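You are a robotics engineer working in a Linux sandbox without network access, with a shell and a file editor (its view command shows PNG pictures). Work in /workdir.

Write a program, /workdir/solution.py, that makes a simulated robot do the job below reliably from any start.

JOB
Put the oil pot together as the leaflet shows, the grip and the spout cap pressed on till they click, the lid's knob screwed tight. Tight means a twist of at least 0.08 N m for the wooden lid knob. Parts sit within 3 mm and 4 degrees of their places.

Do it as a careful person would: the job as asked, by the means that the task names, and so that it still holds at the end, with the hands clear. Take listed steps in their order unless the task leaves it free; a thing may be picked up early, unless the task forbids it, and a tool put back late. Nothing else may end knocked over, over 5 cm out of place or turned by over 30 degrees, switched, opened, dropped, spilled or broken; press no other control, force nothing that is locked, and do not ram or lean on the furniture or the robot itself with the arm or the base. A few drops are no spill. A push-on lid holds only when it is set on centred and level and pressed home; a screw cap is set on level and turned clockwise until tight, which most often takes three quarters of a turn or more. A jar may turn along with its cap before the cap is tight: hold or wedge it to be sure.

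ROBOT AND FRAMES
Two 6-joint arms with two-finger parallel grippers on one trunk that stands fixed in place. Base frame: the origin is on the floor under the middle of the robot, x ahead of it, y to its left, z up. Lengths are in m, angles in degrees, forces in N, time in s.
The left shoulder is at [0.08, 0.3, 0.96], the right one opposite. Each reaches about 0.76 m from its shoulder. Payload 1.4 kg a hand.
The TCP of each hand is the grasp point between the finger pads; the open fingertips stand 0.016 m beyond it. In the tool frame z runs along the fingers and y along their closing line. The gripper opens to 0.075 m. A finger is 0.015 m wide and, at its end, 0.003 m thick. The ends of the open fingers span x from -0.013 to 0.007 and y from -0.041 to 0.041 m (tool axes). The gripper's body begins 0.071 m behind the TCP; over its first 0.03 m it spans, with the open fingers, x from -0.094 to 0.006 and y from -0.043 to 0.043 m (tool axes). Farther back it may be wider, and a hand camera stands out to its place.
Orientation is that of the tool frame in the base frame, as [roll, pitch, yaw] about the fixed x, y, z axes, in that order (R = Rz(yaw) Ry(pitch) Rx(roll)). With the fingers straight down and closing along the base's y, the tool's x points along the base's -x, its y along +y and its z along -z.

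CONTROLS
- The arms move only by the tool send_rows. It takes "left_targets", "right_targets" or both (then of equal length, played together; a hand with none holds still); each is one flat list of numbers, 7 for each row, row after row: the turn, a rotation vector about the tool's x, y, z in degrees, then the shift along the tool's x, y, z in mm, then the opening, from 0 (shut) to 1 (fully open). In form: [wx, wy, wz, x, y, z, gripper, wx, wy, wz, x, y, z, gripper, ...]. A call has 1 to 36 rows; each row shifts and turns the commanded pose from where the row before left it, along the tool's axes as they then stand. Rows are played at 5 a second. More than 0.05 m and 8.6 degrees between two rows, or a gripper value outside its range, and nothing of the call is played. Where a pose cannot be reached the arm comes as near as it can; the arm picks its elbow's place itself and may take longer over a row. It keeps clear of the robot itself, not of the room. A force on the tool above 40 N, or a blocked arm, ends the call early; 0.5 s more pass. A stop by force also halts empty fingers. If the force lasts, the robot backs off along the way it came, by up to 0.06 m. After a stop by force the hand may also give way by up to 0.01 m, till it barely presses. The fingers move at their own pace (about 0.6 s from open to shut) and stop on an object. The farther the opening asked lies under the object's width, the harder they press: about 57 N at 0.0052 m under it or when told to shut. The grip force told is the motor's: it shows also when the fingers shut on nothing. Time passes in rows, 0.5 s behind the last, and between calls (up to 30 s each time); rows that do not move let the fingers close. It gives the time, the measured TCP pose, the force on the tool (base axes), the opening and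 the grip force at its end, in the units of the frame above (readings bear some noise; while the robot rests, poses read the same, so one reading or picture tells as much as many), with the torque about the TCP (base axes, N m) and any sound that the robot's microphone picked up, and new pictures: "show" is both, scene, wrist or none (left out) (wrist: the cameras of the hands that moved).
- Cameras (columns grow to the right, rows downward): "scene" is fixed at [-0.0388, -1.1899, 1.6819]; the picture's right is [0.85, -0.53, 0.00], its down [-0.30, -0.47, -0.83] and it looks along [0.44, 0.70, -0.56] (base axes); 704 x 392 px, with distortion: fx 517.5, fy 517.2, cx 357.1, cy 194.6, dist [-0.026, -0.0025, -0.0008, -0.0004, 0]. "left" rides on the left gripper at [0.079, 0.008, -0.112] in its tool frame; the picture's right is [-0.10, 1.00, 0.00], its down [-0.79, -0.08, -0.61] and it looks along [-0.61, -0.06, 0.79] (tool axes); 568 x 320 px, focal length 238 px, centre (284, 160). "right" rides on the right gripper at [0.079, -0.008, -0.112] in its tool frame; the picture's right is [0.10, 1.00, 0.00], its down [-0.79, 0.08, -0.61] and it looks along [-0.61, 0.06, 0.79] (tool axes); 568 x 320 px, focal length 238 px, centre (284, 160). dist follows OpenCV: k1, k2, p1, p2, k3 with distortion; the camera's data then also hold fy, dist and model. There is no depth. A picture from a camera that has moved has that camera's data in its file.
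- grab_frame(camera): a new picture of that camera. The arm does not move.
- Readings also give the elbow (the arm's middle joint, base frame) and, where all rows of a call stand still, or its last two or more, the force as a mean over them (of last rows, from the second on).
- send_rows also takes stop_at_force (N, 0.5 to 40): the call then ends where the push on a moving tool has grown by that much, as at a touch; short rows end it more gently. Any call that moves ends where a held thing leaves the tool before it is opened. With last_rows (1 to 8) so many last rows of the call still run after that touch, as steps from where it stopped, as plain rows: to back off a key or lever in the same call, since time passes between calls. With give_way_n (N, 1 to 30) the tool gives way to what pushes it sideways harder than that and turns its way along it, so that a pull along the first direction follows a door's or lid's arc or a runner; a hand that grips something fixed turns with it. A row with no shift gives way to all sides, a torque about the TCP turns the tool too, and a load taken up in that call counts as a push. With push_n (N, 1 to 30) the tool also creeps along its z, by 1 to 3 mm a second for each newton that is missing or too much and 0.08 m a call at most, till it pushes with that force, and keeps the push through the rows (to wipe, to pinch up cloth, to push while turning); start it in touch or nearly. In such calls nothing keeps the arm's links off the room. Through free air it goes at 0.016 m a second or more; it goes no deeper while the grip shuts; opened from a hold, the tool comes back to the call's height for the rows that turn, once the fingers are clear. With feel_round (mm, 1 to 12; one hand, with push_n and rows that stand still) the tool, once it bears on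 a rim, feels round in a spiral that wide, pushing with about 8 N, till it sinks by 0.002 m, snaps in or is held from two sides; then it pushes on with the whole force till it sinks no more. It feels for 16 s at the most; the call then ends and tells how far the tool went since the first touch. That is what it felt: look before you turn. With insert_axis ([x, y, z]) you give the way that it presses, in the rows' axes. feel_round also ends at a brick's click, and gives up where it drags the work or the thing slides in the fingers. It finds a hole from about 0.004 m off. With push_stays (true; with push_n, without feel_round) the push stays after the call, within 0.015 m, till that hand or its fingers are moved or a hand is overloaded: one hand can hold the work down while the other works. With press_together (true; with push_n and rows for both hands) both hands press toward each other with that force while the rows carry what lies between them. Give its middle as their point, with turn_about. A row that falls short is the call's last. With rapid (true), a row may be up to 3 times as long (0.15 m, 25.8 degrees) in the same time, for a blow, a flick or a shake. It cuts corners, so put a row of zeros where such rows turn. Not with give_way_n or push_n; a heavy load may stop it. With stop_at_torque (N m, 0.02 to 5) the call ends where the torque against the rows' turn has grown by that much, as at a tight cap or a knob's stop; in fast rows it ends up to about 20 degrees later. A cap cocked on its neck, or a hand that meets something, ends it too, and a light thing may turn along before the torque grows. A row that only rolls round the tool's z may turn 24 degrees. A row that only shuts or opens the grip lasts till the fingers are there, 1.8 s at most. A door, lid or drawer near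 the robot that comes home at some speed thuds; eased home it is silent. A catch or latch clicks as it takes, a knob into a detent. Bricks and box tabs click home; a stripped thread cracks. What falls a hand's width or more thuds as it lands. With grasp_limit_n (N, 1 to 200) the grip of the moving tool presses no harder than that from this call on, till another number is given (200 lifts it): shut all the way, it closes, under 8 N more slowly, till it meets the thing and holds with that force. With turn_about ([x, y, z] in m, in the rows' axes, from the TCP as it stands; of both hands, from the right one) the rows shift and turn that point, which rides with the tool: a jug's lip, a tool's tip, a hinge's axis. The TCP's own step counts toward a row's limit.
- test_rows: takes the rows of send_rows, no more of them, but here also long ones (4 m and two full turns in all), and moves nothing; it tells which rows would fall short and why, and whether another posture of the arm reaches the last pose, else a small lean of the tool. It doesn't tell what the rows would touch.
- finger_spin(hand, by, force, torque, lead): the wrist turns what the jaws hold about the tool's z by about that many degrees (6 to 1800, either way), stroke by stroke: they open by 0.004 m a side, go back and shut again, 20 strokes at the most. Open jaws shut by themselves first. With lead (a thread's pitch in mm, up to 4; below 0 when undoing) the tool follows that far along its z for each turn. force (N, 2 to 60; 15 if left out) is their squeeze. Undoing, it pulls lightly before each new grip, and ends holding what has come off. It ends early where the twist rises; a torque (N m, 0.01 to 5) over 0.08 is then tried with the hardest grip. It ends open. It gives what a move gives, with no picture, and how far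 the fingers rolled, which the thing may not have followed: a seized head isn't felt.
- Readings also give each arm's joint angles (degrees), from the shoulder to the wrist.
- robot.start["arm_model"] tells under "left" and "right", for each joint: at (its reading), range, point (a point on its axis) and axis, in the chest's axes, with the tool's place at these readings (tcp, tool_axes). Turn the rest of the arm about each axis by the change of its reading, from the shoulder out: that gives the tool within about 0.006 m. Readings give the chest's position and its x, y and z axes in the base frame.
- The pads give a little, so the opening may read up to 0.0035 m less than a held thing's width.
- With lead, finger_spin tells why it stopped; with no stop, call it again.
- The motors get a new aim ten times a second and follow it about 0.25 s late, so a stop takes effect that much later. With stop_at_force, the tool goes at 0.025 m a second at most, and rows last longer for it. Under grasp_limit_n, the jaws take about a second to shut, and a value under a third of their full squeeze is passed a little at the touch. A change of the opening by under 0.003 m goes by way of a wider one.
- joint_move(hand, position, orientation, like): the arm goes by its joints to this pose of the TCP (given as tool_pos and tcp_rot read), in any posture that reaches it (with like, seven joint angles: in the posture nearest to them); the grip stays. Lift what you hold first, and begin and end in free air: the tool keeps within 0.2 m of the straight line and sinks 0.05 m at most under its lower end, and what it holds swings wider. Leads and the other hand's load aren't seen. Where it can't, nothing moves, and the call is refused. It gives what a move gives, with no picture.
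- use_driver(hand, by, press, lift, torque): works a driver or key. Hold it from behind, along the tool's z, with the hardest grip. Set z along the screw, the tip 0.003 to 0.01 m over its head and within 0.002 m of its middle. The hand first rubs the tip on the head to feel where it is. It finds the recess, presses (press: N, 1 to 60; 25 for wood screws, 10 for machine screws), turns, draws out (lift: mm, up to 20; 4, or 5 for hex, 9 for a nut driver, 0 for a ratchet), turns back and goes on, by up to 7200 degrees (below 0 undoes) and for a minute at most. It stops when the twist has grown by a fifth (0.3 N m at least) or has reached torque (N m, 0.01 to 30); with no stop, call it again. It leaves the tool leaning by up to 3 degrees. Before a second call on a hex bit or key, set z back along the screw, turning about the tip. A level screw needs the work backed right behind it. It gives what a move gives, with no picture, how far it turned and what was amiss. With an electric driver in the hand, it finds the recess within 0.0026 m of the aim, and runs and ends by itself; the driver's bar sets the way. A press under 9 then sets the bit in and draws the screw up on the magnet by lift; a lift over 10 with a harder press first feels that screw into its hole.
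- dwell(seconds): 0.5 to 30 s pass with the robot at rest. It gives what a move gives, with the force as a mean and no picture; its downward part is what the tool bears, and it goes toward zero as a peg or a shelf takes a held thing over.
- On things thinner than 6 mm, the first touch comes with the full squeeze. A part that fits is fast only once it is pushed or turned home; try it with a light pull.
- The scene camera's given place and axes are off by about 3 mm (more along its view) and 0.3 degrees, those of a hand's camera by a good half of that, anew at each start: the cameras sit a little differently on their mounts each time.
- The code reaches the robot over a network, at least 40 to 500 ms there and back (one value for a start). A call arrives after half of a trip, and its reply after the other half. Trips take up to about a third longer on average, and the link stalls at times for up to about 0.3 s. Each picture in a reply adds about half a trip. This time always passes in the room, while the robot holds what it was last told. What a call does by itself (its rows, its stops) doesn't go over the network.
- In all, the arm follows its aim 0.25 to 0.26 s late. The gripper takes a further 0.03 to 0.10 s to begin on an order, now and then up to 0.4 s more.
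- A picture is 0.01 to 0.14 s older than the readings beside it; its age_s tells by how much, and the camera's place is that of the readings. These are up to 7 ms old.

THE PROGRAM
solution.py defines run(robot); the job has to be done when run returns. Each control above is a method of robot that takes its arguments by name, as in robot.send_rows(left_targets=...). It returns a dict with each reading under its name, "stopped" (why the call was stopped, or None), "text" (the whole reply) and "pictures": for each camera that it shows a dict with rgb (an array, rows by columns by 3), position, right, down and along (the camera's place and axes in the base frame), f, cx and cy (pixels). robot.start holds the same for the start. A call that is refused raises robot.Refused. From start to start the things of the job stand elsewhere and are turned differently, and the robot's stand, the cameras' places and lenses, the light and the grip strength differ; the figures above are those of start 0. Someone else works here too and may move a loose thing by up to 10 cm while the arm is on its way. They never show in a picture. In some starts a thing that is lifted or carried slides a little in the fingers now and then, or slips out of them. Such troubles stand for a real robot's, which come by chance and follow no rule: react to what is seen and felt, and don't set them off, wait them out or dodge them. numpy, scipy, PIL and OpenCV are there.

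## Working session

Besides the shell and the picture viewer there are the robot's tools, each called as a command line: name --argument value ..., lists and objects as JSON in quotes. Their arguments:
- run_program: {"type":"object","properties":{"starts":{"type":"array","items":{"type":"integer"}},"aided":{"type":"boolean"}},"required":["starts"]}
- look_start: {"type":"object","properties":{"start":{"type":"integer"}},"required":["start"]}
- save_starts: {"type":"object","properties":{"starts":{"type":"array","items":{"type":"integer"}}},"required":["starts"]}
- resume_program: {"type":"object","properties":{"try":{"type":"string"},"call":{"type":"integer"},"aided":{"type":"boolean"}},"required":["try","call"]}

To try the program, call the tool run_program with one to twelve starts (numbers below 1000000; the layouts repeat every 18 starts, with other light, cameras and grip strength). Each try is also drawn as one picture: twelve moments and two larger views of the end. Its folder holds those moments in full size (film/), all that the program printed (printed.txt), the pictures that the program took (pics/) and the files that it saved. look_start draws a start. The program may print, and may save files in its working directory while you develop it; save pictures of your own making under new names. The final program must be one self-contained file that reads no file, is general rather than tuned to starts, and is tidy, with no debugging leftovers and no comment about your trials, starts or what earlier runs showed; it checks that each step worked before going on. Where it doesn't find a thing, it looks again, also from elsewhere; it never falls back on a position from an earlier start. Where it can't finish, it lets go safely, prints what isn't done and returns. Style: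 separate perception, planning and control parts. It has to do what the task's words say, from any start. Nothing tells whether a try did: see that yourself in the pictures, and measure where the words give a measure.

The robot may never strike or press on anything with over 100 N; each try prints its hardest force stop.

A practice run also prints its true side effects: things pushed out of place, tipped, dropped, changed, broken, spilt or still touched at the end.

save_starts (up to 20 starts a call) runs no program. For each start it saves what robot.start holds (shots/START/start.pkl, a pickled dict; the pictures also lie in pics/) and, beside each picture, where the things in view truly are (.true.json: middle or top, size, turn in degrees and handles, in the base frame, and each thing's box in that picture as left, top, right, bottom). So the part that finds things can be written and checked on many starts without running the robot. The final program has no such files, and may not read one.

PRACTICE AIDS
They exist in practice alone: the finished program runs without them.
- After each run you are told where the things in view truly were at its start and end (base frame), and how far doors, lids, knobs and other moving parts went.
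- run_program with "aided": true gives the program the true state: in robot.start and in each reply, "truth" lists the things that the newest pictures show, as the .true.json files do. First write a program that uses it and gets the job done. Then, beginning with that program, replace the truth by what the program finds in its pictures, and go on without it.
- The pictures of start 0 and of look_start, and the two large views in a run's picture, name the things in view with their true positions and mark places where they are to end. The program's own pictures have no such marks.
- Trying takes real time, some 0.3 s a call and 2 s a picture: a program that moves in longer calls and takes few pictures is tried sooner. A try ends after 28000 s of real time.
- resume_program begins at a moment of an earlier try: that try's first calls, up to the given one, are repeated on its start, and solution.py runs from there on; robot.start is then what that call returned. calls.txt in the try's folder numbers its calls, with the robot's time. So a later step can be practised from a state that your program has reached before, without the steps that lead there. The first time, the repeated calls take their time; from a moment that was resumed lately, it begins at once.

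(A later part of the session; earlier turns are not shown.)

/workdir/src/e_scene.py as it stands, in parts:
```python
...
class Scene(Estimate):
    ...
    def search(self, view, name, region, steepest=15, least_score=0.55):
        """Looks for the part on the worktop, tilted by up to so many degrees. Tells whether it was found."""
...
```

run_program --starts '[226,227,228,229,230,231,232,233,234,235,236,237]'

```text
start 226: the program ran to its end; ended at 1156 s after 609 calls; force stops 0; side effects: none; picture: runs/029_start226/film.png
truly, at the start (base frame, m): oil pot middle [0.578, -0.061, 0.838], turned 100.0 degrees; filter cup middle [0.541, 0.193, 0.827], turned -174.0 degrees; charcoal cartridge middle [0.437, -0.463, 0.806], turned 19.0 degrees; mesh strainer middle [0.562, -0.397, 0.8], turned 16.0 degrees; oil pot lid middle [0.52, 0.361, 0.804], turned 75.0 degrees; wooden lid knob middle [0.421, -0.215, 0.801], turned 102.0 degrees; wooden grip middle [0.543, -0.241, 0.821], turned -11.0 degrees; spout cap middle [0.391, -0.065, 0.791], turned 90.0 degrees
truly, at the end (base frame, m): oil pot middle [0.577, -0.063, 0.838], turned 103.0 degrees; filter cup middle [0.58, -0.07, 0.871], turned 175.0 degrees; mesh strainer middle [0.592, -0.067, 0.9], turned 103.0 degrees; oil pot lid middle [0.579, -0.07, 0.924], turned 0.0 degrees; wooden lid knob middle [0.579, -0.07, 0.945], turned 111.0 degrees; wooden grip middle [0.557, 0.025, 0.843], turned -17.0 degrees; spout cap middle [0.598, -0.152, 0.879], turned 2.0 degrees
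truly, parts that move: right knob of the stove turns from 0 (shut) to 160 (open) degrees: 0 at the start, 0 to 0 on the way, 0 at the end; top drawer slides from 0 (shut) to 475 (open) mm: 0 at the start, 0 to 0 on the way, 0 at the end; dry goods cupboard door turns from 0 (shut) to 108 (open) degrees: 0 at the start, 0 to 0 on the way, 0 at the end; second drawer slides from 0 (shut) to 475 (open) mm: 0 at the start, 0 to 0 on the way, 0 at the end; third drawer slides from 0 (shut) to 475 (open) mm: 0 at the start, 0 to 0 on the way, 0 at the end
Done: find the parts.
Done: put the grip on.
Done: put the cap on.
Setback: the cup does not go in.
Done: put the cup on.
Done: put the cartridge on.
Done: put the strainer on.
Done: put the lid on.
Done: put the knob on.
Done: screw the knob tight.
Done: set the strainer and the lid straight.
The oil pot is put together.

start 227: the program ran to its end; ended at 934 s after 483 calls; force stops 0; side effects: none; picture: runs/029_start227/film.png
truly, at the start (base frame, m): oil pot middle [0.55, -0.007, 0.838], turned -90.0 degrees; filter cup middle [0.559, 0.195, 0.827], turned -90.0 degrees; charcoal cartridge middle [0.429, -0.212, 0.809], turned 175.0 degrees; mesh strainer middle [0.549, -0.205, 0.8], turned -90.0 degrees; oil pot lid middle [0.465, 0.392, 0.805], turned -68.0 degrees; wooden lid knob middle [0.568, -0.422, 0.795], turned 153.0 degrees; wooden grip middle [0.436, 0.057, 0.821], turned 72.0 degrees; spout cap middle [0.396, -0.002, 0.789], turned -60.0 degrees; chilli middle [0.695, -0.3, 0.813], turned -96.0 degrees; green prep board middle [0.52, 0.0, 0.784], turned -90.0 degrees; chilli middle [0.735, -0.3, 0.812], turned -82.0 degrees; garlic bulb middle [0.8, -0.25, 0.828],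 turned -90.0 degrees; wooden board middle [0.8, -0.295, 0.791], turned 0.0 degrees; dry goods cupboard door middle [0.419, -0.246, 0.448], turned to 0.0 degrees (shut 0.0, open 108.0)
truly, at the end (base frame, m): oil pot middle [0.551, -0.006, 0.838], turned -90.0 degrees; filter cup middle [0.552, 0.001, 0.871], turned -113.0 degrees; mesh strainer middle [0.538, 0.0, 0.9], turned -90.0 degrees; oil pot lid middle [0.552, 0.001, 0.924], turned -114.0 degrees; wooden lid knob middle [0.552, 0.001, 0.945], turned -104.0 degrees; wooden grip middle [0.551, -0.096, 0.843], turned 42.0 degrees; spout cap middle [0.551, 0.085, 0.879], turned -49.0 degrees
truly, parts that move: dry goods cupboard door turns from 0 (shut) to 108 (open) degrees: 0 at the start, 0 to 0 on the way, 0 at the end; right knob of the stove turns from 0 (shut) to 160 (open) degrees: 0 at the start, 0 to 0 on the way, 0 at the end; top drawer slides from 0 (shut) to 475 (open) mm: 0 at the start, 0 to 0 on the way, 0 at the end; second drawer slides from 0 (shut) to 475 (open) mm: 0 at the start, 0 to 0 on the way, 0 at the end; third drawer slides from 0 (shut) to 475 (open) mm: 0 at the start, 0 to 0 on the way, 0 at the end; right pan cupboard door turns from 0 (shut) to 108 (open) degrees: 0 at the start, 0 to 0 on the way, 0 at the end
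Done: find the parts.
Done: put the grip on.
Done: put the cap on.
Done: put the cup on.
Done: put the cartridge on.
Done: put the strainer on.
Done: put the lid on.
Done: put the knob on.
Done: screw the knob tight.
Done: set the strainer and the lid straight.
The oil pot is put together.

start 228: the program ran to its end; ended at 946 s after 498 calls; force stops 0; side effects: none; picture: runs/029_start228/film.png
truly, at the start (base frame, m): oil pot middle [0.5, -0.107, 0.838], turned -90.0 degrees; filter cup middle [0.51, 0.095, 0.827], turned -90.0 degrees; charcoal cartridge middle [0.526, -0.468, 0.809], turned 108.0 degrees; mesh strainer middle [0.481, -0.322, 0.8], turned 19.0 degrees; oil pot lid middle [0.39, 0.267, 0.805], turned 63.0 degrees; wooden lid knob middle [0.393, -0.485, 0.801], turned -4.0 degrees; wooden grip middle [0.411, 0.158, 0.821], turned 51.0 degrees; spout cap middle [0.414, 0.097, 0.797], turned -32.0 degrees; green prep board middle [0.47, -0.1, 0.784], turned -90.0 degrees; right knob of the stove middle [0.625, 0.5, 0.832], turned to 0.0 degrees (shut 0.0, open 160.0)
truly, at the end (base frame, m): oil pot middle [0.501, -0.107, 0.838], turned -90.0 degrees; filter cup middle [0.501, -0.099, 0.871], turned -92.0 degrees; mesh strainer middle [0.486, -0.1, 0.9], turned -92.0 degrees; oil pot lid middle [0.5, -0.101, 0.924], turned 12.0 degrees; wooden lid knob middle [0.5, -0.101, 0.945], turned 47.0 degrees; wooden grip middle [0.5, -0.197, 0.843], turned 15.0 degrees; spout cap middle [0.501, -0.016, 0.879], turned -68.0 degrees; right knob of the stove middle [0.625, 0.5, 0.832], turned to 0.0 degrees (shut 0.0, open 160.0); green prep board middle [0.47, -0.1, 0.784], turned -90.0 degrees; chilli middle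 [0.645, -0.4, 0.813], turned -96.0 degrees; chilli middle [0.685, -0.4, 0.812], turned -82.0 degrees
truly, parts that move: right knob of the stove turns from 0 (shut) to 160 (open) degrees: 0 at the start, 0 to 0 on the way, 0 at the end; top drawer slides from 0 (shut) to 475 (open) mm: 0 at the start, 0 to 0 on the way, 0 at the end; second drawer slides from 0 (shut) to 475 (open) mm: 0 at the start, 0 to 0 on the way, 0 at the end; third drawer slides from 0 (shut) to 475 (open) mm: 0 at the start, 0 to 0 on the way, 0 at the end; dry goods cupboard door turns from 0 (shut) to 108 (open) degrees: 0 at the start, 0 to 0 on the way, 0 at the end; right pan cupboard door turns from 0 (shut) to 108 (open) degrees: 0 at the start, 0 to 0 on the way, 0 at the end
Done: find the parts.
Done: put the grip on.
Done: put the cap on.
Done: put the cup on.
Done: put the cartridge on.
Done: put the strainer on.
Done: put the lid on.
Done: put the knob on.
Done: screw the knob tight.
Done: set the strainer and the lid straight.
The oil pot is put together.

start 229: the program ran to its end; ended at 958 s after 541 calls; force stops 0; side effects: none; picture: runs/029_start229/film.png
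truly, at the start (base frame, m): oil pot middle [0.55, -0.057, 0.838], turned -90.0 degrees; filter cup middle [0.548, 0.149, 0.827], turned 86.0 degrees; charcoal cartridge middle [0.56, -0.409, 0.809], turned -81.0 degrees; mesh strainer middle [0.547, -0.255, 0.8], turned -90.0 degrees; oil pot lid middle [0.442, 0.338, 0.805], turned 79.0 degrees; wooden lid knob middle [0.445, -0.271, 0.801], turned -107.0 degrees; wooden grip middle [0.442, -0.026, 0.821], turned -27.0 degrees; spout cap middle [0.447, 0.036, 0.797], turned -74.0 degrees
truly, at the end (base frame, m): oil pot middle [0.528, -0.017, 0.838], turned -89.0 degrees; filter cup middle [0.527, -0.01, 0.871], turned 83.0 degrees; mesh strainer middle [0.515, -0.01, 0.9], turned -88.0 degrees; oil pot lid middle [0.528, -0.01, 0.924], turned 35.0 degrees; wooden lid knob middle [0.528, -0.01, 0.945], turned -77.0 degrees; wooden grip middle [0.53, -0.107, 0.843], turned -20.0 degrees; spout cap middle [0.527, 0.074, 0.879], turned -73.0 degrees
truly, parts that move: right knob of the stove turns from 0 (shut) to 160 (open) degrees: 0 at the start, 0 to 0 on the way, 0 at the end; top drawer slides from 0 (shut) to 475 (open) mm: 0 at the start, 0 to 0 on the way, 0 at the end; second drawer slides from 0 (shut) to 475 (open) mm: 0 at the start, 0 to 0 on the way, 0 at the end; third drawer slides from 0 (shut) to 475 (open) mm: 0 at the start, 0 to 0 on the way, 0 at the end; dry goods cupboard door turns from 0 (shut) to 108 (open) degrees: 0 at the start, 0 to 0 on the way, 0 at the end; right pan cupboard door turns from 0 (shut) to 108 (open) degrees: 0 at the start, 0 to 0 on the way, 0 at the end
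Done: find the parts.
Done: put the grip on.
Done: put the cap on.
Done: put the cup on.
Done: put the cartridge on.
Done: put the strainer on.
Done: put the lid on.
Done: put the knob on.
Done: screw the knob tight.
Done: set the strainer and the lid straight.
The oil pot is put together.

start 230: the program ran to its end; ended at 974 s after 501 calls; force stops 0; side effects: none; picture: runs/029_start230/film.png
truly, at the start (base frame, m): oil pot middle [0.503, 0.005, 0.838], turned -90.0 degrees; filter cup middle [0.512, 0.207, 0.827], turned -90.0 degrees; charcoal cartridge middle [0.395, -0.04, 0.809], turned 4.0 degrees; mesh strainer middle [0.498, -0.189, 0.8], turned 5.0 degrees; oil pot lid middle [0.471, 0.386, 0.805], turned 158.0 degrees; wooden lid knob middle [0.379, -0.19, 0.801], turned -168.0 degrees; wooden grip middle [0.422, 0.175, 0.821], turned -172.0 degrees; spout cap middle [0.398, -0.259, 0.797], turned 171.0 degrees; chilli middle [0.645, -0.3, 0.813], turned -96.0 degrees; chilli middle [0.685, -0.3, 0.812], turned -82.0 degrees; green prep board middle [0.473, 0.012, 0.784], turned -90.0 degrees; garlic bulb middle [0.75, -0.25, 0.828], turned -90.0 degrees; wooden board middle [0.75, -0.295, 0.791], turned 0.0 degrees; oil pot leaflet middle [0.715, -0.005, 0.9], turned -90.0 degrees; dry goods cupboard door middle [0.369, -0.246, 0.448], turned to 0.0 degrees (shut 0.0, open 108.0); ginger root middle [0.84, -0.295, 0.816], turned -70.0 degrees
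truly, at the end (base frame, m): oil pot middle [0.502, 0.005, 0.838], turned -92.0 degrees; filter cup middle [0.504, 0.013, 0.871], turned -105.0 degrees; mesh strainer middle [0.492, 0.012, 0.9], turned -92.0 degrees; oil pot lid middle [0.504, 0.013, 0.924], turned 99.0 degrees; wooden lid knob middle [0.504, 0.013, 0.945], turned -173.0 degrees; wooden grip middle [0.499, -0.085, 0.843], turned 162.0 degrees; spout cap middle [0.505, 0.096, 0.879], turned -148.0 degrees; chilli middle [0.645, -0.3, 0.813], turned -96.0 degrees; right knob of the stove middle [0.625, 0.6, 0.832], turned to 0.0 degrees (shut 0.0, open 160.0); chilli middle [0.685, -0.3, 0.812], turned -82.0 degrees
truly, parts that move: dry goods cupboard door turns from 0 (shut) to 108 (open) degrees: 0 at the start, 0 to 0 on the way, 0 at the end; right knob of the stove turns from 0 (shut) to 160 (open) degrees: 0 at the start, 0 to 0 on the way, 0 at the end; top drawer slides from 0 (shut) to 475 (open) mm: 0 at the start, 0 to 0 on the way, 0 at the end; second drawer slides from 0 (shut) to 475 (open) mm: 0 at the start, 0 to 0 on the way, 0 at the end; third drawer slides from 0 (shut) to 475 (open) mm: 0 at the start, 0 to 0 on the way, 0 at the end
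Done: find the parts.
Done: put the grip on.
Done: put the cap on.
Done: put the cup on.
Done: put the cartridge on.
Setback: stopped in row 11 (right hand): the held thing left the tool; the commanded pose is now the measured one.
Setback: stopped in row 8 (right hand): the held thing left the tool; the commanded pose is now the measured one.
Done: put the strainer on.
Done: put the lid on.
Done: put the knob on.
Done: screw the knob tight.
Done: set the strainer and the lid straight.
The oil pot is put together.

start 231: the program ran to its end; ended at 975 s after 523 calls; force stops 0; side effects: none; picture: runs/029_start231/film.png
truly, at the start (base frame, m): oil pot middle [0.493, -0.058, 0.838], turned -89.0 degrees; filter cup middle [0.499, 0.144, 0.827], turned -89.0 degrees; charcoal cartridge middle [0.467, -0.436, 0.809], turned -127.0 degrees; mesh strainer middle [0.518, -0.295, 0.8], turned -170.0 degrees; oil pot lid middle [0.484, 0.298, 0.805], turned -103.0 degrees; wooden lid knob middle [0.388, -0.248, 0.801], turned 149.0 degrees; wooden grip middle [0.357, 0.237, 0.821], turned -56.0 degrees; spout cap middle [0.377, -0.062, 0.797], turned -48.0 degrees; green prep board middle [0.463, -0.052, 0.784], turned -89.0 degrees
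truly, at the end (base frame, m): oil pot middle [0.494, -0.058, 0.838], turned -89.0 degrees; filter cup middle [0.495, -0.051, 0.871], turned -128.0 degrees; mesh strainer middle [0.481, -0.051, 0.9], turned -88.0 degrees; oil pot lid middle [0.494, -0.051, 0.924], turned -156.0 degrees; wooden lid knob middle [0.494, -0.051, 0.945], turned 157.0 degrees; wooden grip middle [0.496, -0.148, 0.843], turned -98.0 degrees; spout cap middle [0.493, 0.033, 0.879], turned 1.0 degrees; chilli middle [0.645, -0.35, 0.813], turned -96.0 degrees; right knob of the stove middle [0.625, 0.55, 0.832], turned to 0.0 degrees (shut 0.0, open 160.0); green prep board middle [0.463, -0.052, 0.784], turned -89.0 degrees; chilli middle [0.685, -0.35, 0.812], turned -82.0 degrees
truly, parts that move: right knob of the stove turns from 0 (shut) to 160 (open) degrees: 0 at the start, 0 to 0 on the way, 0 at the end; top drawer slides from 0 (shut) to 475 (open) mm: 0 at the start, 0 to 0 on the way, 0 at the end; second drawer slides from 0 (shut) to 475 (open) mm: 0 at the start, 0 to 0 on the way, 0 at the end; dry goods cupboard door turns from 0 (shut) to 108 (open) degrees: 0 at the start, 0 to 0 on the way, 0 at the end; third drawer slides from 0 (shut) to 475 (open) mm: 0 at the start, 0 to 0 on the way, 0 at the end
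Done: find the parts.
Done: put the grip on.
Done: put the cap on.
Done: put the cup on.
Done: put the cartridge on.
Done: put the strainer on.
Done: put the lid on.
Done: put the knob on.
Done: screw the knob tight.
Done: set the strainer and the lid straight.
The oil pot is put together.

start 232: the program ran to its end; ended at 1087 s after 511 calls; force stops 0; side effects: none; picture: runs/029_start232/film.png
truly, at the start (base frame, m): oil pot middle [0.541, 0.034, 0.838], turned -85.0 degrees; filter cup middle [0.397, 0.166, 0.827], turned -4.0 degrees; charcoal cartridge middle [0.368, -0.319, 0.809], turned 173.0 degrees; mesh strainer middle [0.498, -0.217, 0.8], turned -90.0 degrees; oil pot lid middle [0.427, 0.322, 0.805], turned -90.0 degrees; wooden lid knob middle [0.374, -0.24, 0.801], turned 79.0 degrees; wooden grip middle [0.522, 0.326, 0.821], turned 48.0 degrees; spout cap middle [0.374, -0.031, 0.797], turned 176.0 degrees; chilli middle [0.645, -0.3, 0.813], turned -96.0 degrees; chilli middle [0.685, -0.3, 0.812], turned -82.0 degrees; green prep board middle [0.47, -0.013, 0.784], turned -90.0 degrees; garlic bulb middle [0.75, -0.25, 0.828], turned -90.0 degrees; wooden board middle [0.75, -0.295, 0.791], turned 0.0 degrees; oil pot leaflet middle [0.715, -0.005, 0.9], turned -90.0 degrees; dry goods cupboard door middle [0.369, -0.246, 0.448], turned to 0.0 degrees (shut 0.0, open 108.0); ginger root middle [0.84, -0.295, 0.816], turned -70.0 degrees
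truly, at the end (base frame, m): oil pot middle [0.541, 0.034, 0.838], turned -85.0 degrees; filter cup middle [0.542, 0.04, 0.871], turned 3.0 degrees; mesh strainer middle [0.528, 0.04, 0.9], turned -84.0 degrees; oil pot lid middle [0.54, 0.04, 0.924], turned -140.0 degrees; wooden lid knob middle [0.54, 0.04, 0.945], turned 105.0 degrees; wooden grip middle [0.549, -0.056, 0.843], turned 46.0 degrees; spout cap middle [0.533, 0.124, 0.879], turned -155.0 degrees; chilli middle [0.645, -0.3, 0.813], turned -96.0 degrees; right knob of the stove middle [0.625, 0.6, 0.832], turned to 0.0 degrees (shut 0.0, open 160.0); chilli middle [0.685, -0.3, 0.812], turned -82.0 degrees
truly, parts that move: dry goods cupboard door turns from 0 (shut) to 108 (open) degrees: 0 at the start, 0 to 0 on the way, 0 at the end; right knob of the stove turns from 0 (shut) to 160 (open) degrees: 0 at the start, 0 to 0 on the way, 0 at the end; top drawer slides from 0 (shut) to 475 (open) mm: 0 at the start, 0 to 0 on the way, 0 at the end; second drawer slides from 0 (shut) to 475 (open) mm: 0 at the start, 0 to 0 on the way, 0 at the end; third drawer slides from 0 (shut) to 475 (open) mm: 0 at the start, 0 to 0 on the way, 0 at the end
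Done: find the parts.
Done: put the grip on.
Done: put the cap on.
Done: put the cup on.
Done: put the cartridge on.
Done: put the strainer on.
Setback: the fingers missed the lid.
Done: put the lid on.
Done: put the knob on.
Done: screw the knob tight.
Done: set the strainer and the lid straight.
The oil pot is put together.

start 233: the program ran to its end; ended at 962 s after 456 calls; force stops 0; side effects: none; picture: runs/029_start233/film.png
truly, at the start (base frame, m): oil pot middle [0.432, -0.102, 0.838], turned -3.0 degrees; filter cup middle [0.51, 0.095, 0.827], turned -90.0 degrees; charcoal cartridge middle [0.545, -0.515, 0.806], turned 34.0 degrees; mesh strainer middle [0.516, -0.276, 0.8], turned 16.0 degrees; oil pot lid middle [0.538, 0.252, 0.805], turned 173.0 degrees; wooden lid knob middle [0.395, -0.478, 0.801], turned 8.0 degrees; wooden grip middle [0.365, -0.255, 0.821], turned 113.0 degrees; spout cap middle [0.406, 0.085, 0.797], turned 121.0 degrees; green prep board middle [0.47, -0.1, 0.784], turned -90.0 degrees; right knob of the stove middle [0.625, 0.5, 0.832], turned to 0.0 degrees (shut 0.0, open 160.0); chilli middle [0.645, -0.4, 0.813], turned -96.0 degrees
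truly, at the end (base frame, m): oil pot middle [0.432, -0.102, 0.838], turned -3.0 degrees; filter cup middle [0.424, -0.102, 0.871], turned -124.0 degrees; mesh strainer middle [0.423, -0.114, 0.9], turned -5.0 degrees; oil pot lid middle [0.425, -0.1, 0.924], turned 119.0 degrees; wooden lid knob middle [0.425, -0.1, 0.945], turned 47.0 degrees; wooden grip middle [0.522, -0.106, 0.843], turned 100.0 degrees; spout cap middle [0.341, -0.098, 0.879], turned 63.0 degrees; right knob of the stove middle [0.625, 0.5, 0.832], turned to 0.0 degrees (shut 0.0, open 160.0); green prep board middle [0.47, -0.1, 0.784], turned -90.0 degrees; chilli middle [0.645, -0.4, 0.813], turned -96.0 degrees; chilli middle [0.685, -0.4, 0.812], turned -82.0 degrees
truly, parts that move: right knob of the stove turns from 0 (shut) to 160 (open) degrees: 0 at the start, 0 to 0 on the way, 0 at the end; top drawer slides from 0 (shut) to 475 (open) mm: 0 at the start, 0 to 0 on the way, 0 at the end; dry goods cupboard door turns from 0 (shut) to 108 (open) degrees: 0 at the start, 0 to 0 on the way, 0 at the end; second drawer slides from 0 (shut) to 475 (open) mm: 0 at the start, 0 to 0 on the way, 0 at the end; third drawer slides from 0 (shut) to 475 (open) mm: 0 at the start, 0 to 0 on the way, 0 at the end
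Done: find the parts.
Done: put the grip on.
Done: put the cap on.
Done: put the cup on.
Done: put the cartridge on.
Done: put the strainer on.
Done: put the lid on.
Done: put the knob on.
Done: screw the knob tight.
Done: set the strainer and the lid straight.
The oil pot is put together.

start 234: the program ran to its end; ended at 881 s after 467 calls; force stops 0; side effects: none; picture: runs/029_start234/film.png
truly, at the start (base frame, m): oil pot middle [0.517, -0.17, 0.838], turned 104.0 degrees; filter cup middle [0.51, 0.045, 0.827], turned -90.0 degrees; charcoal cartridge middle [0.54, -0.544, 0.809], turned 61.0 degrees; mesh strainer middle [0.497, -0.355, 0.8], turned -90.0 degrees; oil pot lid middle [0.407, 0.222, 0.805], turned -147.0 degrees; wooden lid knob middle [0.444, -0.521, 0.801], turned 87.0 degrees; wooden grip middle [0.391, -0.14, 0.821], turned 32.0 degrees; spout cap middle [0.375, -0.345, 0.797], turned -115.0 degrees; green prep board middle [0.47, -0.15, 0.784], turned -90.0 degrees; right knob of the stove middle [0.625, 0.45, 0.832], turned to 0.0 degrees (shut 0.0, open 160.0)
truly, at the end (base frame, m): oil pot middle [0.518, -0.171, 0.838], turned 104.0 degrees; filter cup middle [0.521, -0.177, 0.871], turned -91.0 degrees; mesh strainer middle [0.533, -0.173, 0.9], turned 105.0 degrees; oil pot lid middle [0.519, -0.177, 0.924], turned 156.0 degrees; wooden lid knob middle [0.519, -0.177, 0.945], turned 127.0 degrees; wooden grip middle [0.496, -0.084, 0.843], turned 6.0 degrees; green prep board middle [0.47, -0.15, 0.784], turned -90.0 degrees; right knob of the stove middle [0.625, 0.45, 0.832], turned to 0.0 degrees (shut 0.0, open 160.0); chilli middle [0.645, -0.45, 0.813], turned -96.0 degrees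; chilli middle [0.685, -0.45, 0.812], turned -82.0 degrees
truly, parts that move: right knob of the stove turns from 0 (shut) to 160 (open) degrees: 0 at the start, 0 to 0 on the way, 0 at the end; top drawer slides from 0 (shut) to 475 (open) mm: 0 at the start, 0 to 0 on the way, 0 at the end; second drawer slides from 0 (shut) to 475 (open) mm: 0 at the start, 0 to 0 on the way, 0 at the end; dry goods cupboard door turns from 0 (shut) to 108 (open) degrees: 0 at the start, 0 to 0 on the way, 0 at the end; third drawer slides from 0 (shut) to 475 (open) mm: 0 at the start, 0 to 0 on the way, 0 at the end
Done: find the parts.
Done: put the grip on.
Done: put the cap on.
Done: put the cup on.
Done: put the cartridge on.
Done: put the strainer on.
Done: put the lid on.
Done: put the knob on.
Done: screw the knob tight.
Done: set the strainer and the lid straight.
The oil pot is put together.

start 235: the program ran to its end; ended at 841 s after 445 calls; force stops 0; side effects: none; picture: runs/029_start235/film.png
truly, at the start (base frame, m): oil pot middle [0.496, 0.007, 0.838], turned -91.0 degrees; filter cup middle [0.508, 0.208, 0.827], turned -91.0 degrees; charcoal cartridge middle [0.411, -0.347, 0.809], turned -106.0 degrees; mesh strainer middle [0.49, -0.191, 0.8], turned -91.0 degrees; oil pot lid middle [0.408, 0.4, 0.805], turned -101.0 degrees; wooden lid knob middle [0.378, -0.249, 0.801], turned 36.0 degrees; wooden grip middle [0.362, 0.077, 0.821], turned 93.0 degrees; spout cap middle [0.393, 0.019, 0.797], turned -51.0 degrees; chilli middle [0.645, -0.3, 0.813], turned -96.0 degrees; chilli middle [0.685, -0.3, 0.812], turned -82.0 degrees; green prep board middle [0.466, 0.014, 0.784], turned -91.0 degrees; wooden board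 middle [0.75, -0.295, 0.791], turned 0.0 degrees; oil pot leaflet middle [0.715, -0.005, 0.9], turned -90.0 degrees; dry goods cupboard door middle [0.369, -0.246, 0.448], turned to 0.0 degrees (shut 0.0, open 108.0); ginger root middle [0.84, -0.295, 0.816], turned -70.0 degrees
truly, at the end (base frame, m): oil pot middle [0.496, 0.006, 0.838], turned -91.0 degrees; filter cup middle [0.498, 0.013, 0.871], turned -117.0 degrees; mesh strainer middle [0.484, 0.013, 0.9], turned -92.0 degrees; oil pot lid middle [0.496, 0.014, 0.924], turned -164.0 degrees; wooden lid knob middle [0.496, 0.014, 0.945], turned 40.0 degrees; wooden grip middle [0.494, -0.084, 0.843], turned 49.0 degrees; chilli middle [0.645, -0.3, 0.813], turned -96.0 degrees; right knob of the stove middle [0.625, 0.6, 0.832], turned to 0.0 degrees (shut 0.0, open 160.0); chilli middle [0.685, -0.3, 0.812], turned -82.0 degrees
truly, parts that move: dry goods cupboard door turns from 0 (shut) to 108 (open) degrees: 0 at the start, 0 to 0 on the way, 0 at the end; right knob of the stove turns from 0 (shut) to 160 (open) degrees: 0 at the start, 0 to 0 on the way, 0 at the end; top drawer slides from 0 (shut) to 475 (open) mm: 0 at the start, 0 to 0 on the way, 0 at the end; second drawer slides from 0 (shut) to 475 (open) mm: 0 at the start, 0 to 0 on the way, 0 at the end; third drawer slides from 0 (shut) to 475 (open) mm: 0 at the start, 0 to 0 on the way, 0 at the end; right pan cupboard door turns from 0 (shut) to 108 (open) degrees: 0 at the start, 0 to 0 on the way, 0 at the end
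Done: find the parts.
Done: put the grip on.
Done: put the cap on.
Done: put the cup on.
Done: put the cartridge on.
Done: put the strainer on.
Done: put the lid on.
Done: put the knob on.
Done: screw the knob tight.
Done: set the strainer and the lid straight.
The oil pot is put together.

start 236: the program ran to its end; ended at 960 s after 488 calls; force stops 0; side effects: none; picture: runs/029_start236/film.png
truly, at the start (base frame, m): oil pot middle [0.434, -0.001, 0.838], turned -19.0 degrees; filter cup middle [0.46, 0.195, 0.827], turned -90.0 degrees; charcoal cartridge middle [0.447, -0.331, 0.809], turned -90.0 degrees; mesh strainer middle [0.447, -0.205, 0.8], turned -90.0 degrees; oil pot lid middle [0.367, 0.41, 0.804], turned 23.0 degrees; wooden lid knob middle [0.33, -0.391, 0.801], turned 49.0 degrees; spout cap middle [0.322, 0.182, 0.797], turned -132.0 degrees; chilli middle [0.595, -0.3, 0.813], turned -96.0 degrees; chilli middle [0.635, -0.3, 0.812], turned -82.0 degrees; garlic bulb middle [0.7, -0.25, 0.828], turned -90.0 degrees; wooden board middle [0.7, -0.295, 0.791], turned 0.0 degrees; green prep board middle [0.42, 0.0, 0.784], turned -90.0 degrees; oil pot leaflet middle [0.665, -0.005, 0.9], turned -90.0 degrees; ginger root middle [0.79, -0.295, 0.816], turned -70.0 degrees; white bowl with a dark rim middle [0.63, 0.25, 0.81], turned -90.0 degrees; dry goods cupboard door middle [0.319, -0.246, 0.448], turned to 0.0 degrees (shut 0.0, open 108.0)
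truly, at the end (base frame, m): oil pot middle [0.434, -0.001, 0.838], turned -20.0 degrees; filter cup middle [0.429, 0.002, 0.871], turned -102.0 degrees; mesh strainer middle [0.424, -0.011, 0.9], turned -20.0 degrees; oil pot lid middle [0.428, 0.001, 0.924], turned -92.0 degrees; wooden lid knob middle [0.428, 0.001, 0.945], turned 100.0 degrees; wooden grip middle [0.519, -0.032, 0.843], turned -138.0 degrees; spout cap middle [0.349, 0.029, 0.879], turned -145.0 degrees; chilli middle [0.595, -0.3, 0.813], turned -96.0 degrees; right knob of the stove middle [0.575, 0.6, 0.832], turned to 0.0 degrees (shut 0.0, open 160.0); chilli middle [0.635, -0.3, 0.812], turned -82.0 degrees; white bowl with a dark rim middle [0.63, 0.25, 0.81], turned -90.0 degrees
truly, parts that move: dry goods cupboard door turns from 0 (shut) to 108 (open) degrees: 0 at the start, 0 to 0 on the way, 0 at the end; top drawer slides from 0 (shut) to 475 (open) mm: 0 at the start, 0 to 0 on the way, 0 at the end; right knob of the stove turns from 0 (shut) to 160 (open) degrees: 0 at the start, 0 to 0 on the way, 0 at the end; second drawer slides from 0 (shut) to 475 (open) mm: 0 at the start, 0 to 0 on the way, 0 at the end; third drawer slides from 0 (shut) to 475 (open) mm: 0 at the start, 0 to 0 on the way, 0 at the end
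Done: find the parts.
Done: put the grip on.
Done: put the cap on.
Setback: stopped in row 3 (left hand): the held thing left the tool; the commanded pose is now the measured one.
Done: put the cup on.
Done: put the cartridge on.
Done: put the strainer on.
Done: put the lid on.
Done: put the knob on.
Done: screw the knob tight.
Done: set the strainer and the lid straight.
The oil pot is put together.

start 237: the program ran to its end; ended at 1073 s after 503 calls; force stops 0; side effects: none; picture: runs/029_start237/film.png
truly, at the start (base frame, m): oil pot middle [0.516, 0.001, 0.838], turned 71.0 degrees; filter cup middle [0.539, 0.194, 0.827], turned 89.0 degrees; charcoal cartridge middle [0.373, -0.244, 0.809], turned -168.0 degrees; mesh strainer middle [0.498, -0.33, 0.8], turned 78.0 degrees; oil pot lid middle [0.409, 0.35, 0.805], turned -73.0 degrees; wooden lid knob middle [0.371, -0.17, 0.801], turned 95.0 degrees; wooden grip middle [0.367, -0.032, 0.821], turned 52.0 degrees; spout cap middle [0.399, 0.017, 0.797], turned 111.0 degrees; green prep board middle [0.47, 0.0, 0.784], turned -90.0 degrees; white bowl with a dark rim middle [0.68, 0.25, 0.81], turned -90.0 degrees
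truly, at the end (base frame, m): oil pot middle [0.516, 0.0, 0.838], turned 71.0 degrees; filter cup middle [0.513, -0.005, 0.871], turned 63.0 degrees; mesh strainer middle [0.526, -0.01, 0.9], turned 70.0 degrees; oil pot lid middle [0.514, -0.006, 0.924], turned -141.0 degrees; wooden lid knob middle [0.514, -0.006, 0.945], turned 99.0 degrees; wooden grip middle [0.545, 0.086, 0.843], turned 76.0 degrees; spout cap middle [0.486, -0.086, 0.879], turned 68.0 degrees; chilli middle [0.645, -0.3, 0.813], turned -96.0 degrees; right knob of the stove middle [0.625, 0.6, 0.832], turned to 0.0 degrees (shut 0.0, open 160.0)
truly, parts that move: right knob of the stove turns from 0 (shut) to 160 (open) degrees: 0 at the start, 0 to 0 on the way, 0 at the end; top drawer slides from 0 (shut) to 475 (open) mm: 0 at the start, 0 to 0 on the way, 0 at the end; second drawer slides from 0 (shut) to 475 (open) mm: 0 at the start, 0 to 0 on the way, 0 at the end; dry goods cupboard door turns from 0 (shut) to 108 (open) degrees: 0 at the start, 0 to 0 on the way, 0 at the end
Done: find the parts.
Done: put the grip on.
Done: put the cap on.
Done: put the cup on.
Done: put the cartridge on.
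Done: put the strainer on.
Done: put the lid on.
Done: put the knob on.
Done: screw the knob tight.
Done: set the strainer and the lid straight.
The oil pot is put together.
```

```bash
cd /workdir; ls runs/029_start230 runs/029_start230/film; cat > dev/meas.py <<'E'
import numpy as np,sys
# start pot(x y yaw) cup(x y) strainer(x y yaw) lid(x y), mm
for l in sys.stdin:
    s,px,py,pw,cx,cy,sx,sy,sw,lx,ly=map(float,l.split()); a,b=np.radians([pw,sw])
    ax=np.array([px,py])-7*np.array([np.cos(a),np.sin(a)]); st=np.array([sx,sy])+13.5*np.array([-np.sin(b),np.cos(b)])
    print(int(s),'cup %.1f strainer %.1f lid %.1f mm; strainer turn %d'%(*[np.linalg.norm(p-ax) for p in ([cx,cy],st,[lx,ly])],sw-pw))
E
python dev/meas.py <<'E'
226 577 -63 103 580 -70 592 -67 103 579 -70
227 551 -6 -90 552 1 538 0 -90 552 1
228 501 -107 -90 501 -99 486 -100 -92 500 -101
229 528 -17 -89 527 -10 515 -10 -88 528 -10
230 502 5 -92 504 13 492 12 -92 504 13
231 494 -58 -89 495 -51 481 -51 -88 494 -51
232 541 34 -85 542 40 528 40 -84 540 40
233 432 -102 -3 424 -102 423 -114 -5 425 -100
234 518 -171 104 521 -177 533 -173 105 519 -177
235 496 6 -91 498 13 484 13 -92 496 14
236 434 -1 -20 429 2 424 -11 -20 428 1
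237 516 0 71 513 -5 526 -10 70 514 -6
E
head -c 600 runs/029_start230/calls.txt; for d in runs/029*; do echo -n "${d##*start} "; grep -c -i -E "snap|click" $d/calls.txt | tr '\n' ' '; grep -c -i "torque" $d/calls.txt | tr '\n' ' ';  grep -c -i "thud" $d/calls.txt; done
```

```text
runs/029_start230:
calls.txt
film
film.png
pics
printed.txt
solution.py

runs/029_start230/film:
00_0s.png
01_36s.png
02_78s.png
03_114s.png
04_173s.png
05_244s.png
06_306s.png
07_426s.png
08_587s.png
09_773s.png
10_860s.png
11_974s.png
226 cup 1.4 strainer 0.3 lid 0.5 mm; strainer turn 0
227 cup 1.0 strainer 1.1 lid 1.0 mm; strainer turn 0
228 cup 1.0 strainer 1.6 lid 1.4 mm; strainer turn -2
229 cup 0.9 strainer 0.8 lid 0.1 mm; strainer turn 1
230 cup 2.0 strainer 3.3 lid 2.0 mm; strainer turn 0
231 cup 1.1 strainer 0.8 lid 0.1 mm; strainer turn 1
232 cup 1.9 strainer 1.1 lid 1.0 mm; strainer turn 1
233 cup 1.1 strainer 1.4 lid 1.6 mm; strainer turn -2
234 cup 1.5 strainer 1.3 lid 1.1 mm; strainer turn 1
235 cup 1.9 strainer 1.4 lid 1.0 mm; strainer turn -1
236 cup 1.7 strainer 1.2 lid 0.7 mm; strainer turn 0
237 cup 1.8 strainer 1.3 lid 0.7 mm; strainer turn -1
1 1.2 s send_rows
2 4.7 s send_rows
3 8.0 s send_rows
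4 8.2 s grab_frame
5 11.4 s send_rows
6 12.3 s send_rows
7 16.1 s send_rows
8 16.9 s send_rows
9 20.9 s send_rows
10 21.8 s send_rows
11 28.0 s send_rows
12 31.3 s send_rows
13 32.2 s send_rows
14 36.0 s send_rows
15 36.9 s send_rows
16 41.0 s send_rows
17 41.9 s send_rows
18 48.2 s send_rows
19 71.5 s send_rows
20 72.4 s send_rows
21 74.6 s send_rows
22 75.5 s send_rows
23 77.7 s send_rows
24 78.6 s send_rows
25 79.5 s send_rows
26 80.3 s send_rows
27 81.2 s send_rows
28 83.4 s send_rows
29 86.3 s send_rows
30 87.6 s send_rows
31 88.4 s se226 0 0 0
227 0 0 0
228 0 0 0
229 0 0 0
230 0 0 0
231 0 0 0
232 0 0 0
233 0 0 0
234 0 0 0
235 0 0 0
236 0 0 0
237 0 0 0
```

View /workdir/runs/029_start230/film.png

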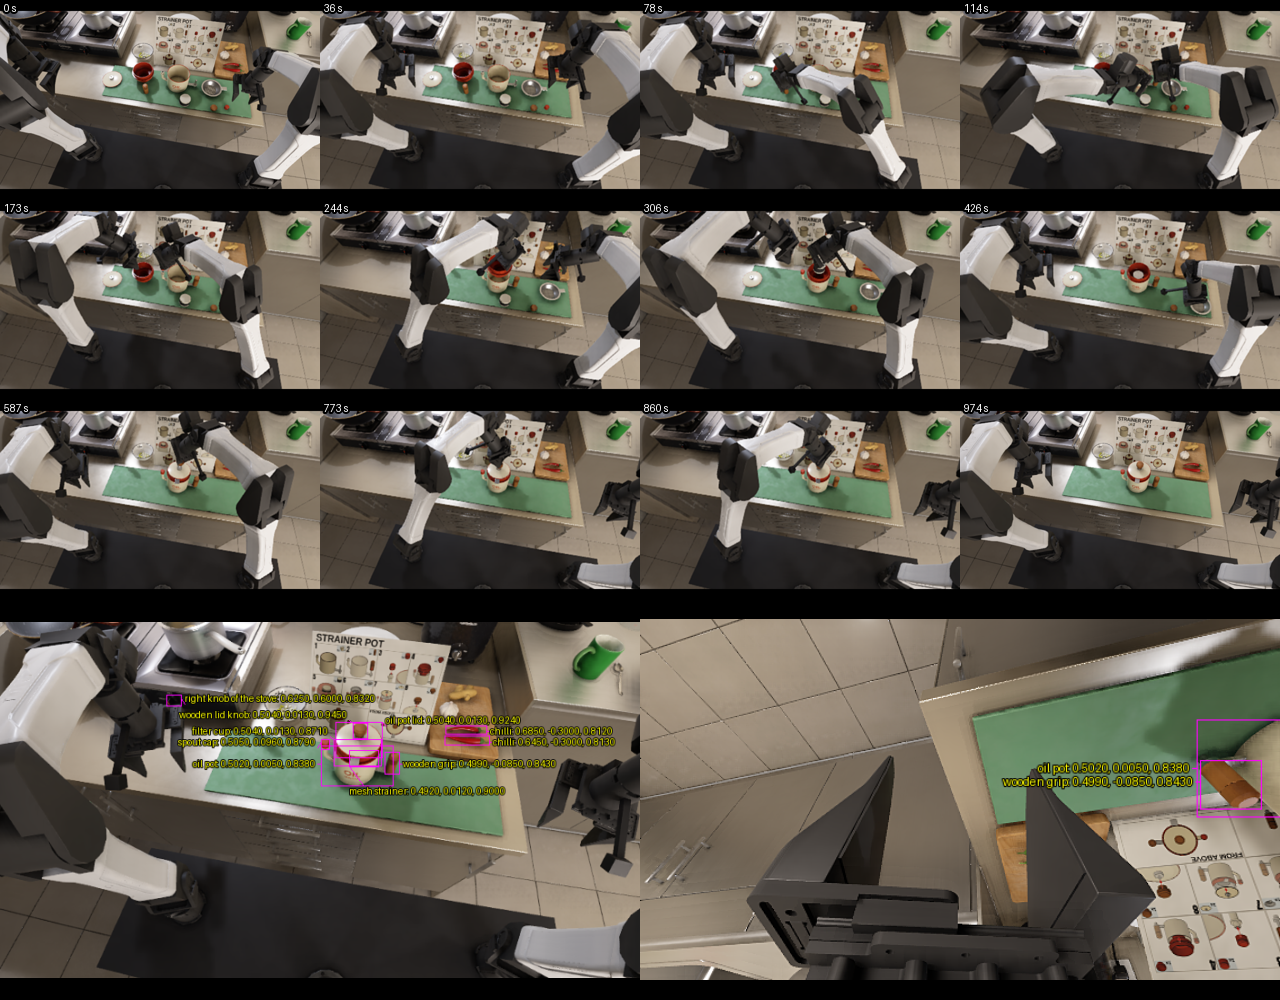

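```bash
cd /workdir && cat > /tmp/st.py <<'E'
import re,glob,numpy as np
np.set_printoptions(suppress=True,precision=1,linewidth=200)
rows=[]
for f in sorted(glob.glob('/workdir/runs/0[12]*/trace.txt')):
    t=open(f).read()
    if 'END' not in t: continue
    t2=t[t.index('END'):]; d={}
    for n in ('cup','strainer','lid'):
        m=re.search(r'SITS '+n+r' \[([^\]]*)\] TRUE\[([^\]]*)\]',t2)
        if m: d[n]=[np.array(g.split(),float)[:2] for g in m.groups()]
    if len(d)==3 and np.linalg.norm(d['lid'][1])<8 and 'REL -10' in t2:
        N=np.linalg.norm
        rows.append((f.split('/')[3].replace('_start','_'),t.count('SLID True lid'),[N(d[n][1]) for n in d]+[N(d['strainer'][1]-d['cup'][1]),N(d['strainer'][1]-d['lid'][1])]+[N(d[n][0]) for n in d]+[N(d[n][0]-d[n][1]) for n in d]))
A=np.array([r[2] for r in rows]); print(len(A),'true c s l | s-c s-l | est c s l | err c s l'); print(A.mean(0)); print(A.max(0))
for r in sorted(rows,key=lambda r:-r[2][1])[:9]: print(r[0],r[1],np.array(r[2]))
print('slid'); 
for r in rows:
    if r[1]: print(r[0],r[1],np.array(r[2]))
E
python /tmp/st.py
```

```text
45 true c s l | s-c s-l | est c s l | err c s l
[1.4 1.2 1.2 1.6 1.3 1.5 1.2 1.  0.7 1.3 0.6]
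[2.5 2.7 2.2 2.6 2.7 2.3 4.1 2.7 1.6 3.2 1.4]
018_4 0 [2.2 2.7 0.9 1.7 2.  2.2 2.4 1.5 0.1 0.8 0.7]
018_14 0 [1.6 2.6 1.3 1.6 1.4 1.8 1.7 0.9 0.2 1.2 0.4]
017_0 0 [0.9 2.6 0.9 2.  2.  0.8 1.2 1.2 0.7 2.5 0.4]
018_10 0 [1.5 2.3 0.6 1.3 1.7 2.  2.4 1.6 0.5 0.2 1.4]
025_202 1 [1.1 2.1 1.6 2.6 0.5 1.8 0.9 0.7 0.8 2.3 1. ]
018_3 0 [1.9 1.9 0.9 0.6 1.2 2.  3.1 0.8 0.1 1.1 0.2]
028_151 1 [1.1 1.9 1.1 1.4 1.4 1.9 2.  1.9 1.3 2.5 1.2]
022_147 1 [0.7 1.8 0.8 1.8 1.6 1.5 2.2 0.1 0.8 2.9 0.9]
027_139 5 [1.4 1.7 2.2 1.9 0.5 1.9 4.1 2.7 0.6 2.7 0.4]
slid
022_100 1 [1.3 0.6 1.9 1.9 2.4 1.4 0.7 0.6 0.2 1.2 1.3]
022_105 1 [2.2 1.6 1.  1.6 2.1 1.9 0.4 0.8 1.2 1.7 0.4]
022_109 1 [0.8 0.4 1.6 0.5 1.7 0.7 0.5 1.5 0.1 0.8 0.1]
022_120 1 [1.3 0.4 1.3 0.9 1.3 1.6 1.5 0.4 1.2 1.4 1. ]
022_135 1 [1.  1.1 1.  0.5 2.1 1.6 0.8 0.4 0.7 0.3 0.6]
022_147 1 [0.7 1.8 0.8 1.8 1.6 1.5 2.2 0.1 0.8 2.9 0.9]
022_152 1 [2.2 1.1 1.9 1.1 1.8 2.  0.9 1.1 0.6 0.2 1.2]
022_5 1 [1.  0.9 2.2 1.9 1.3 1.  0.8 1.9 0.1 1.4 0.4]
022_6 1 [1.7 0.8 1.1 2.3 1.9 1.2 2.5 0.7 0.6 3.2 0.4]
025_202 1 [1.1 2.1 1.6 2.6 0.5 1.8 0.9 0.7 0.8 2.3 1. ]
025_206 1 [1.  0.4 1.3 1.3 0.9 1.6 0.7 1.2 1.  0.7 0.4]
025_210 1 [1.3 1.1 1.  2.1 0.5 1.5 0.2 0.5 0.2 1.2 0.6]
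026_209 1 [2.  1.1 0.1 1.2 1.1 2.3 1.6 0.9 0.4 1.  0.8]
027_101 1 [1.4 1.1 1.4 2.1 0.5 1.3 0.6 0.6 1.1 1.7 1. ]
027_125 1 [1.  0.5 1.  0.7 1.6 0.8 0.9 0.9 0.3 0.6 0.9]
027_126 1 [1.3 0.1 1.2 1.2 1.2 0.8 1.  0.5 0.9 0.9 0.9]
027_133 1 [2.  0.9 0.  1.7 0.9 1.4 2.  0.9 0.6 1.4 0.9]
027_139 5 [1.4 1.7 2.2 1.9 0.5 1.9 4.1 2.7 0.6 2.7 0.4]
027_142 1 [1.9 1.1 1.2 1.3 1.  1.3 0.5 1.  1.3 1.6 0.4]
028_122 2 [1.9 0.8 0.6 2.3 0.9 0.7 0.4 0.3 1.6 0.9 0.6]
028_131 1 [1.4 0.7 1.4 1.6 0.7 1.2 1.7 0.4 0.7 2.1 1.1]
028_137 2 [1.  1.3 1.  0.5 0.5 1.1 0.9 0.4 0.9 1.5 0.8]
028_143 1 [2.1 0.3 0.4 1.8 0.6 1.9 1.2 0.6 0.2 0.9 0.2]
028_144 1 [2.5 0.5 0.7 2.2 0.9 2.1 2.4 0.8 0.8 2.1 0.5]
028_148 1 [1.2 1.3 1.3 1.3 0.9 1.8 0.9 1.2 0.7 1.3 0.1]
028_151 1 [1.1 1.9 1.1 1.4 1.4 1.9 2.  1.9 1.3 2.5 1.2]
028_155 1 [1.4 1.3 1.  1.5 1.3 1.3 1.3 1.1 0.9 0.8 0.3]
```

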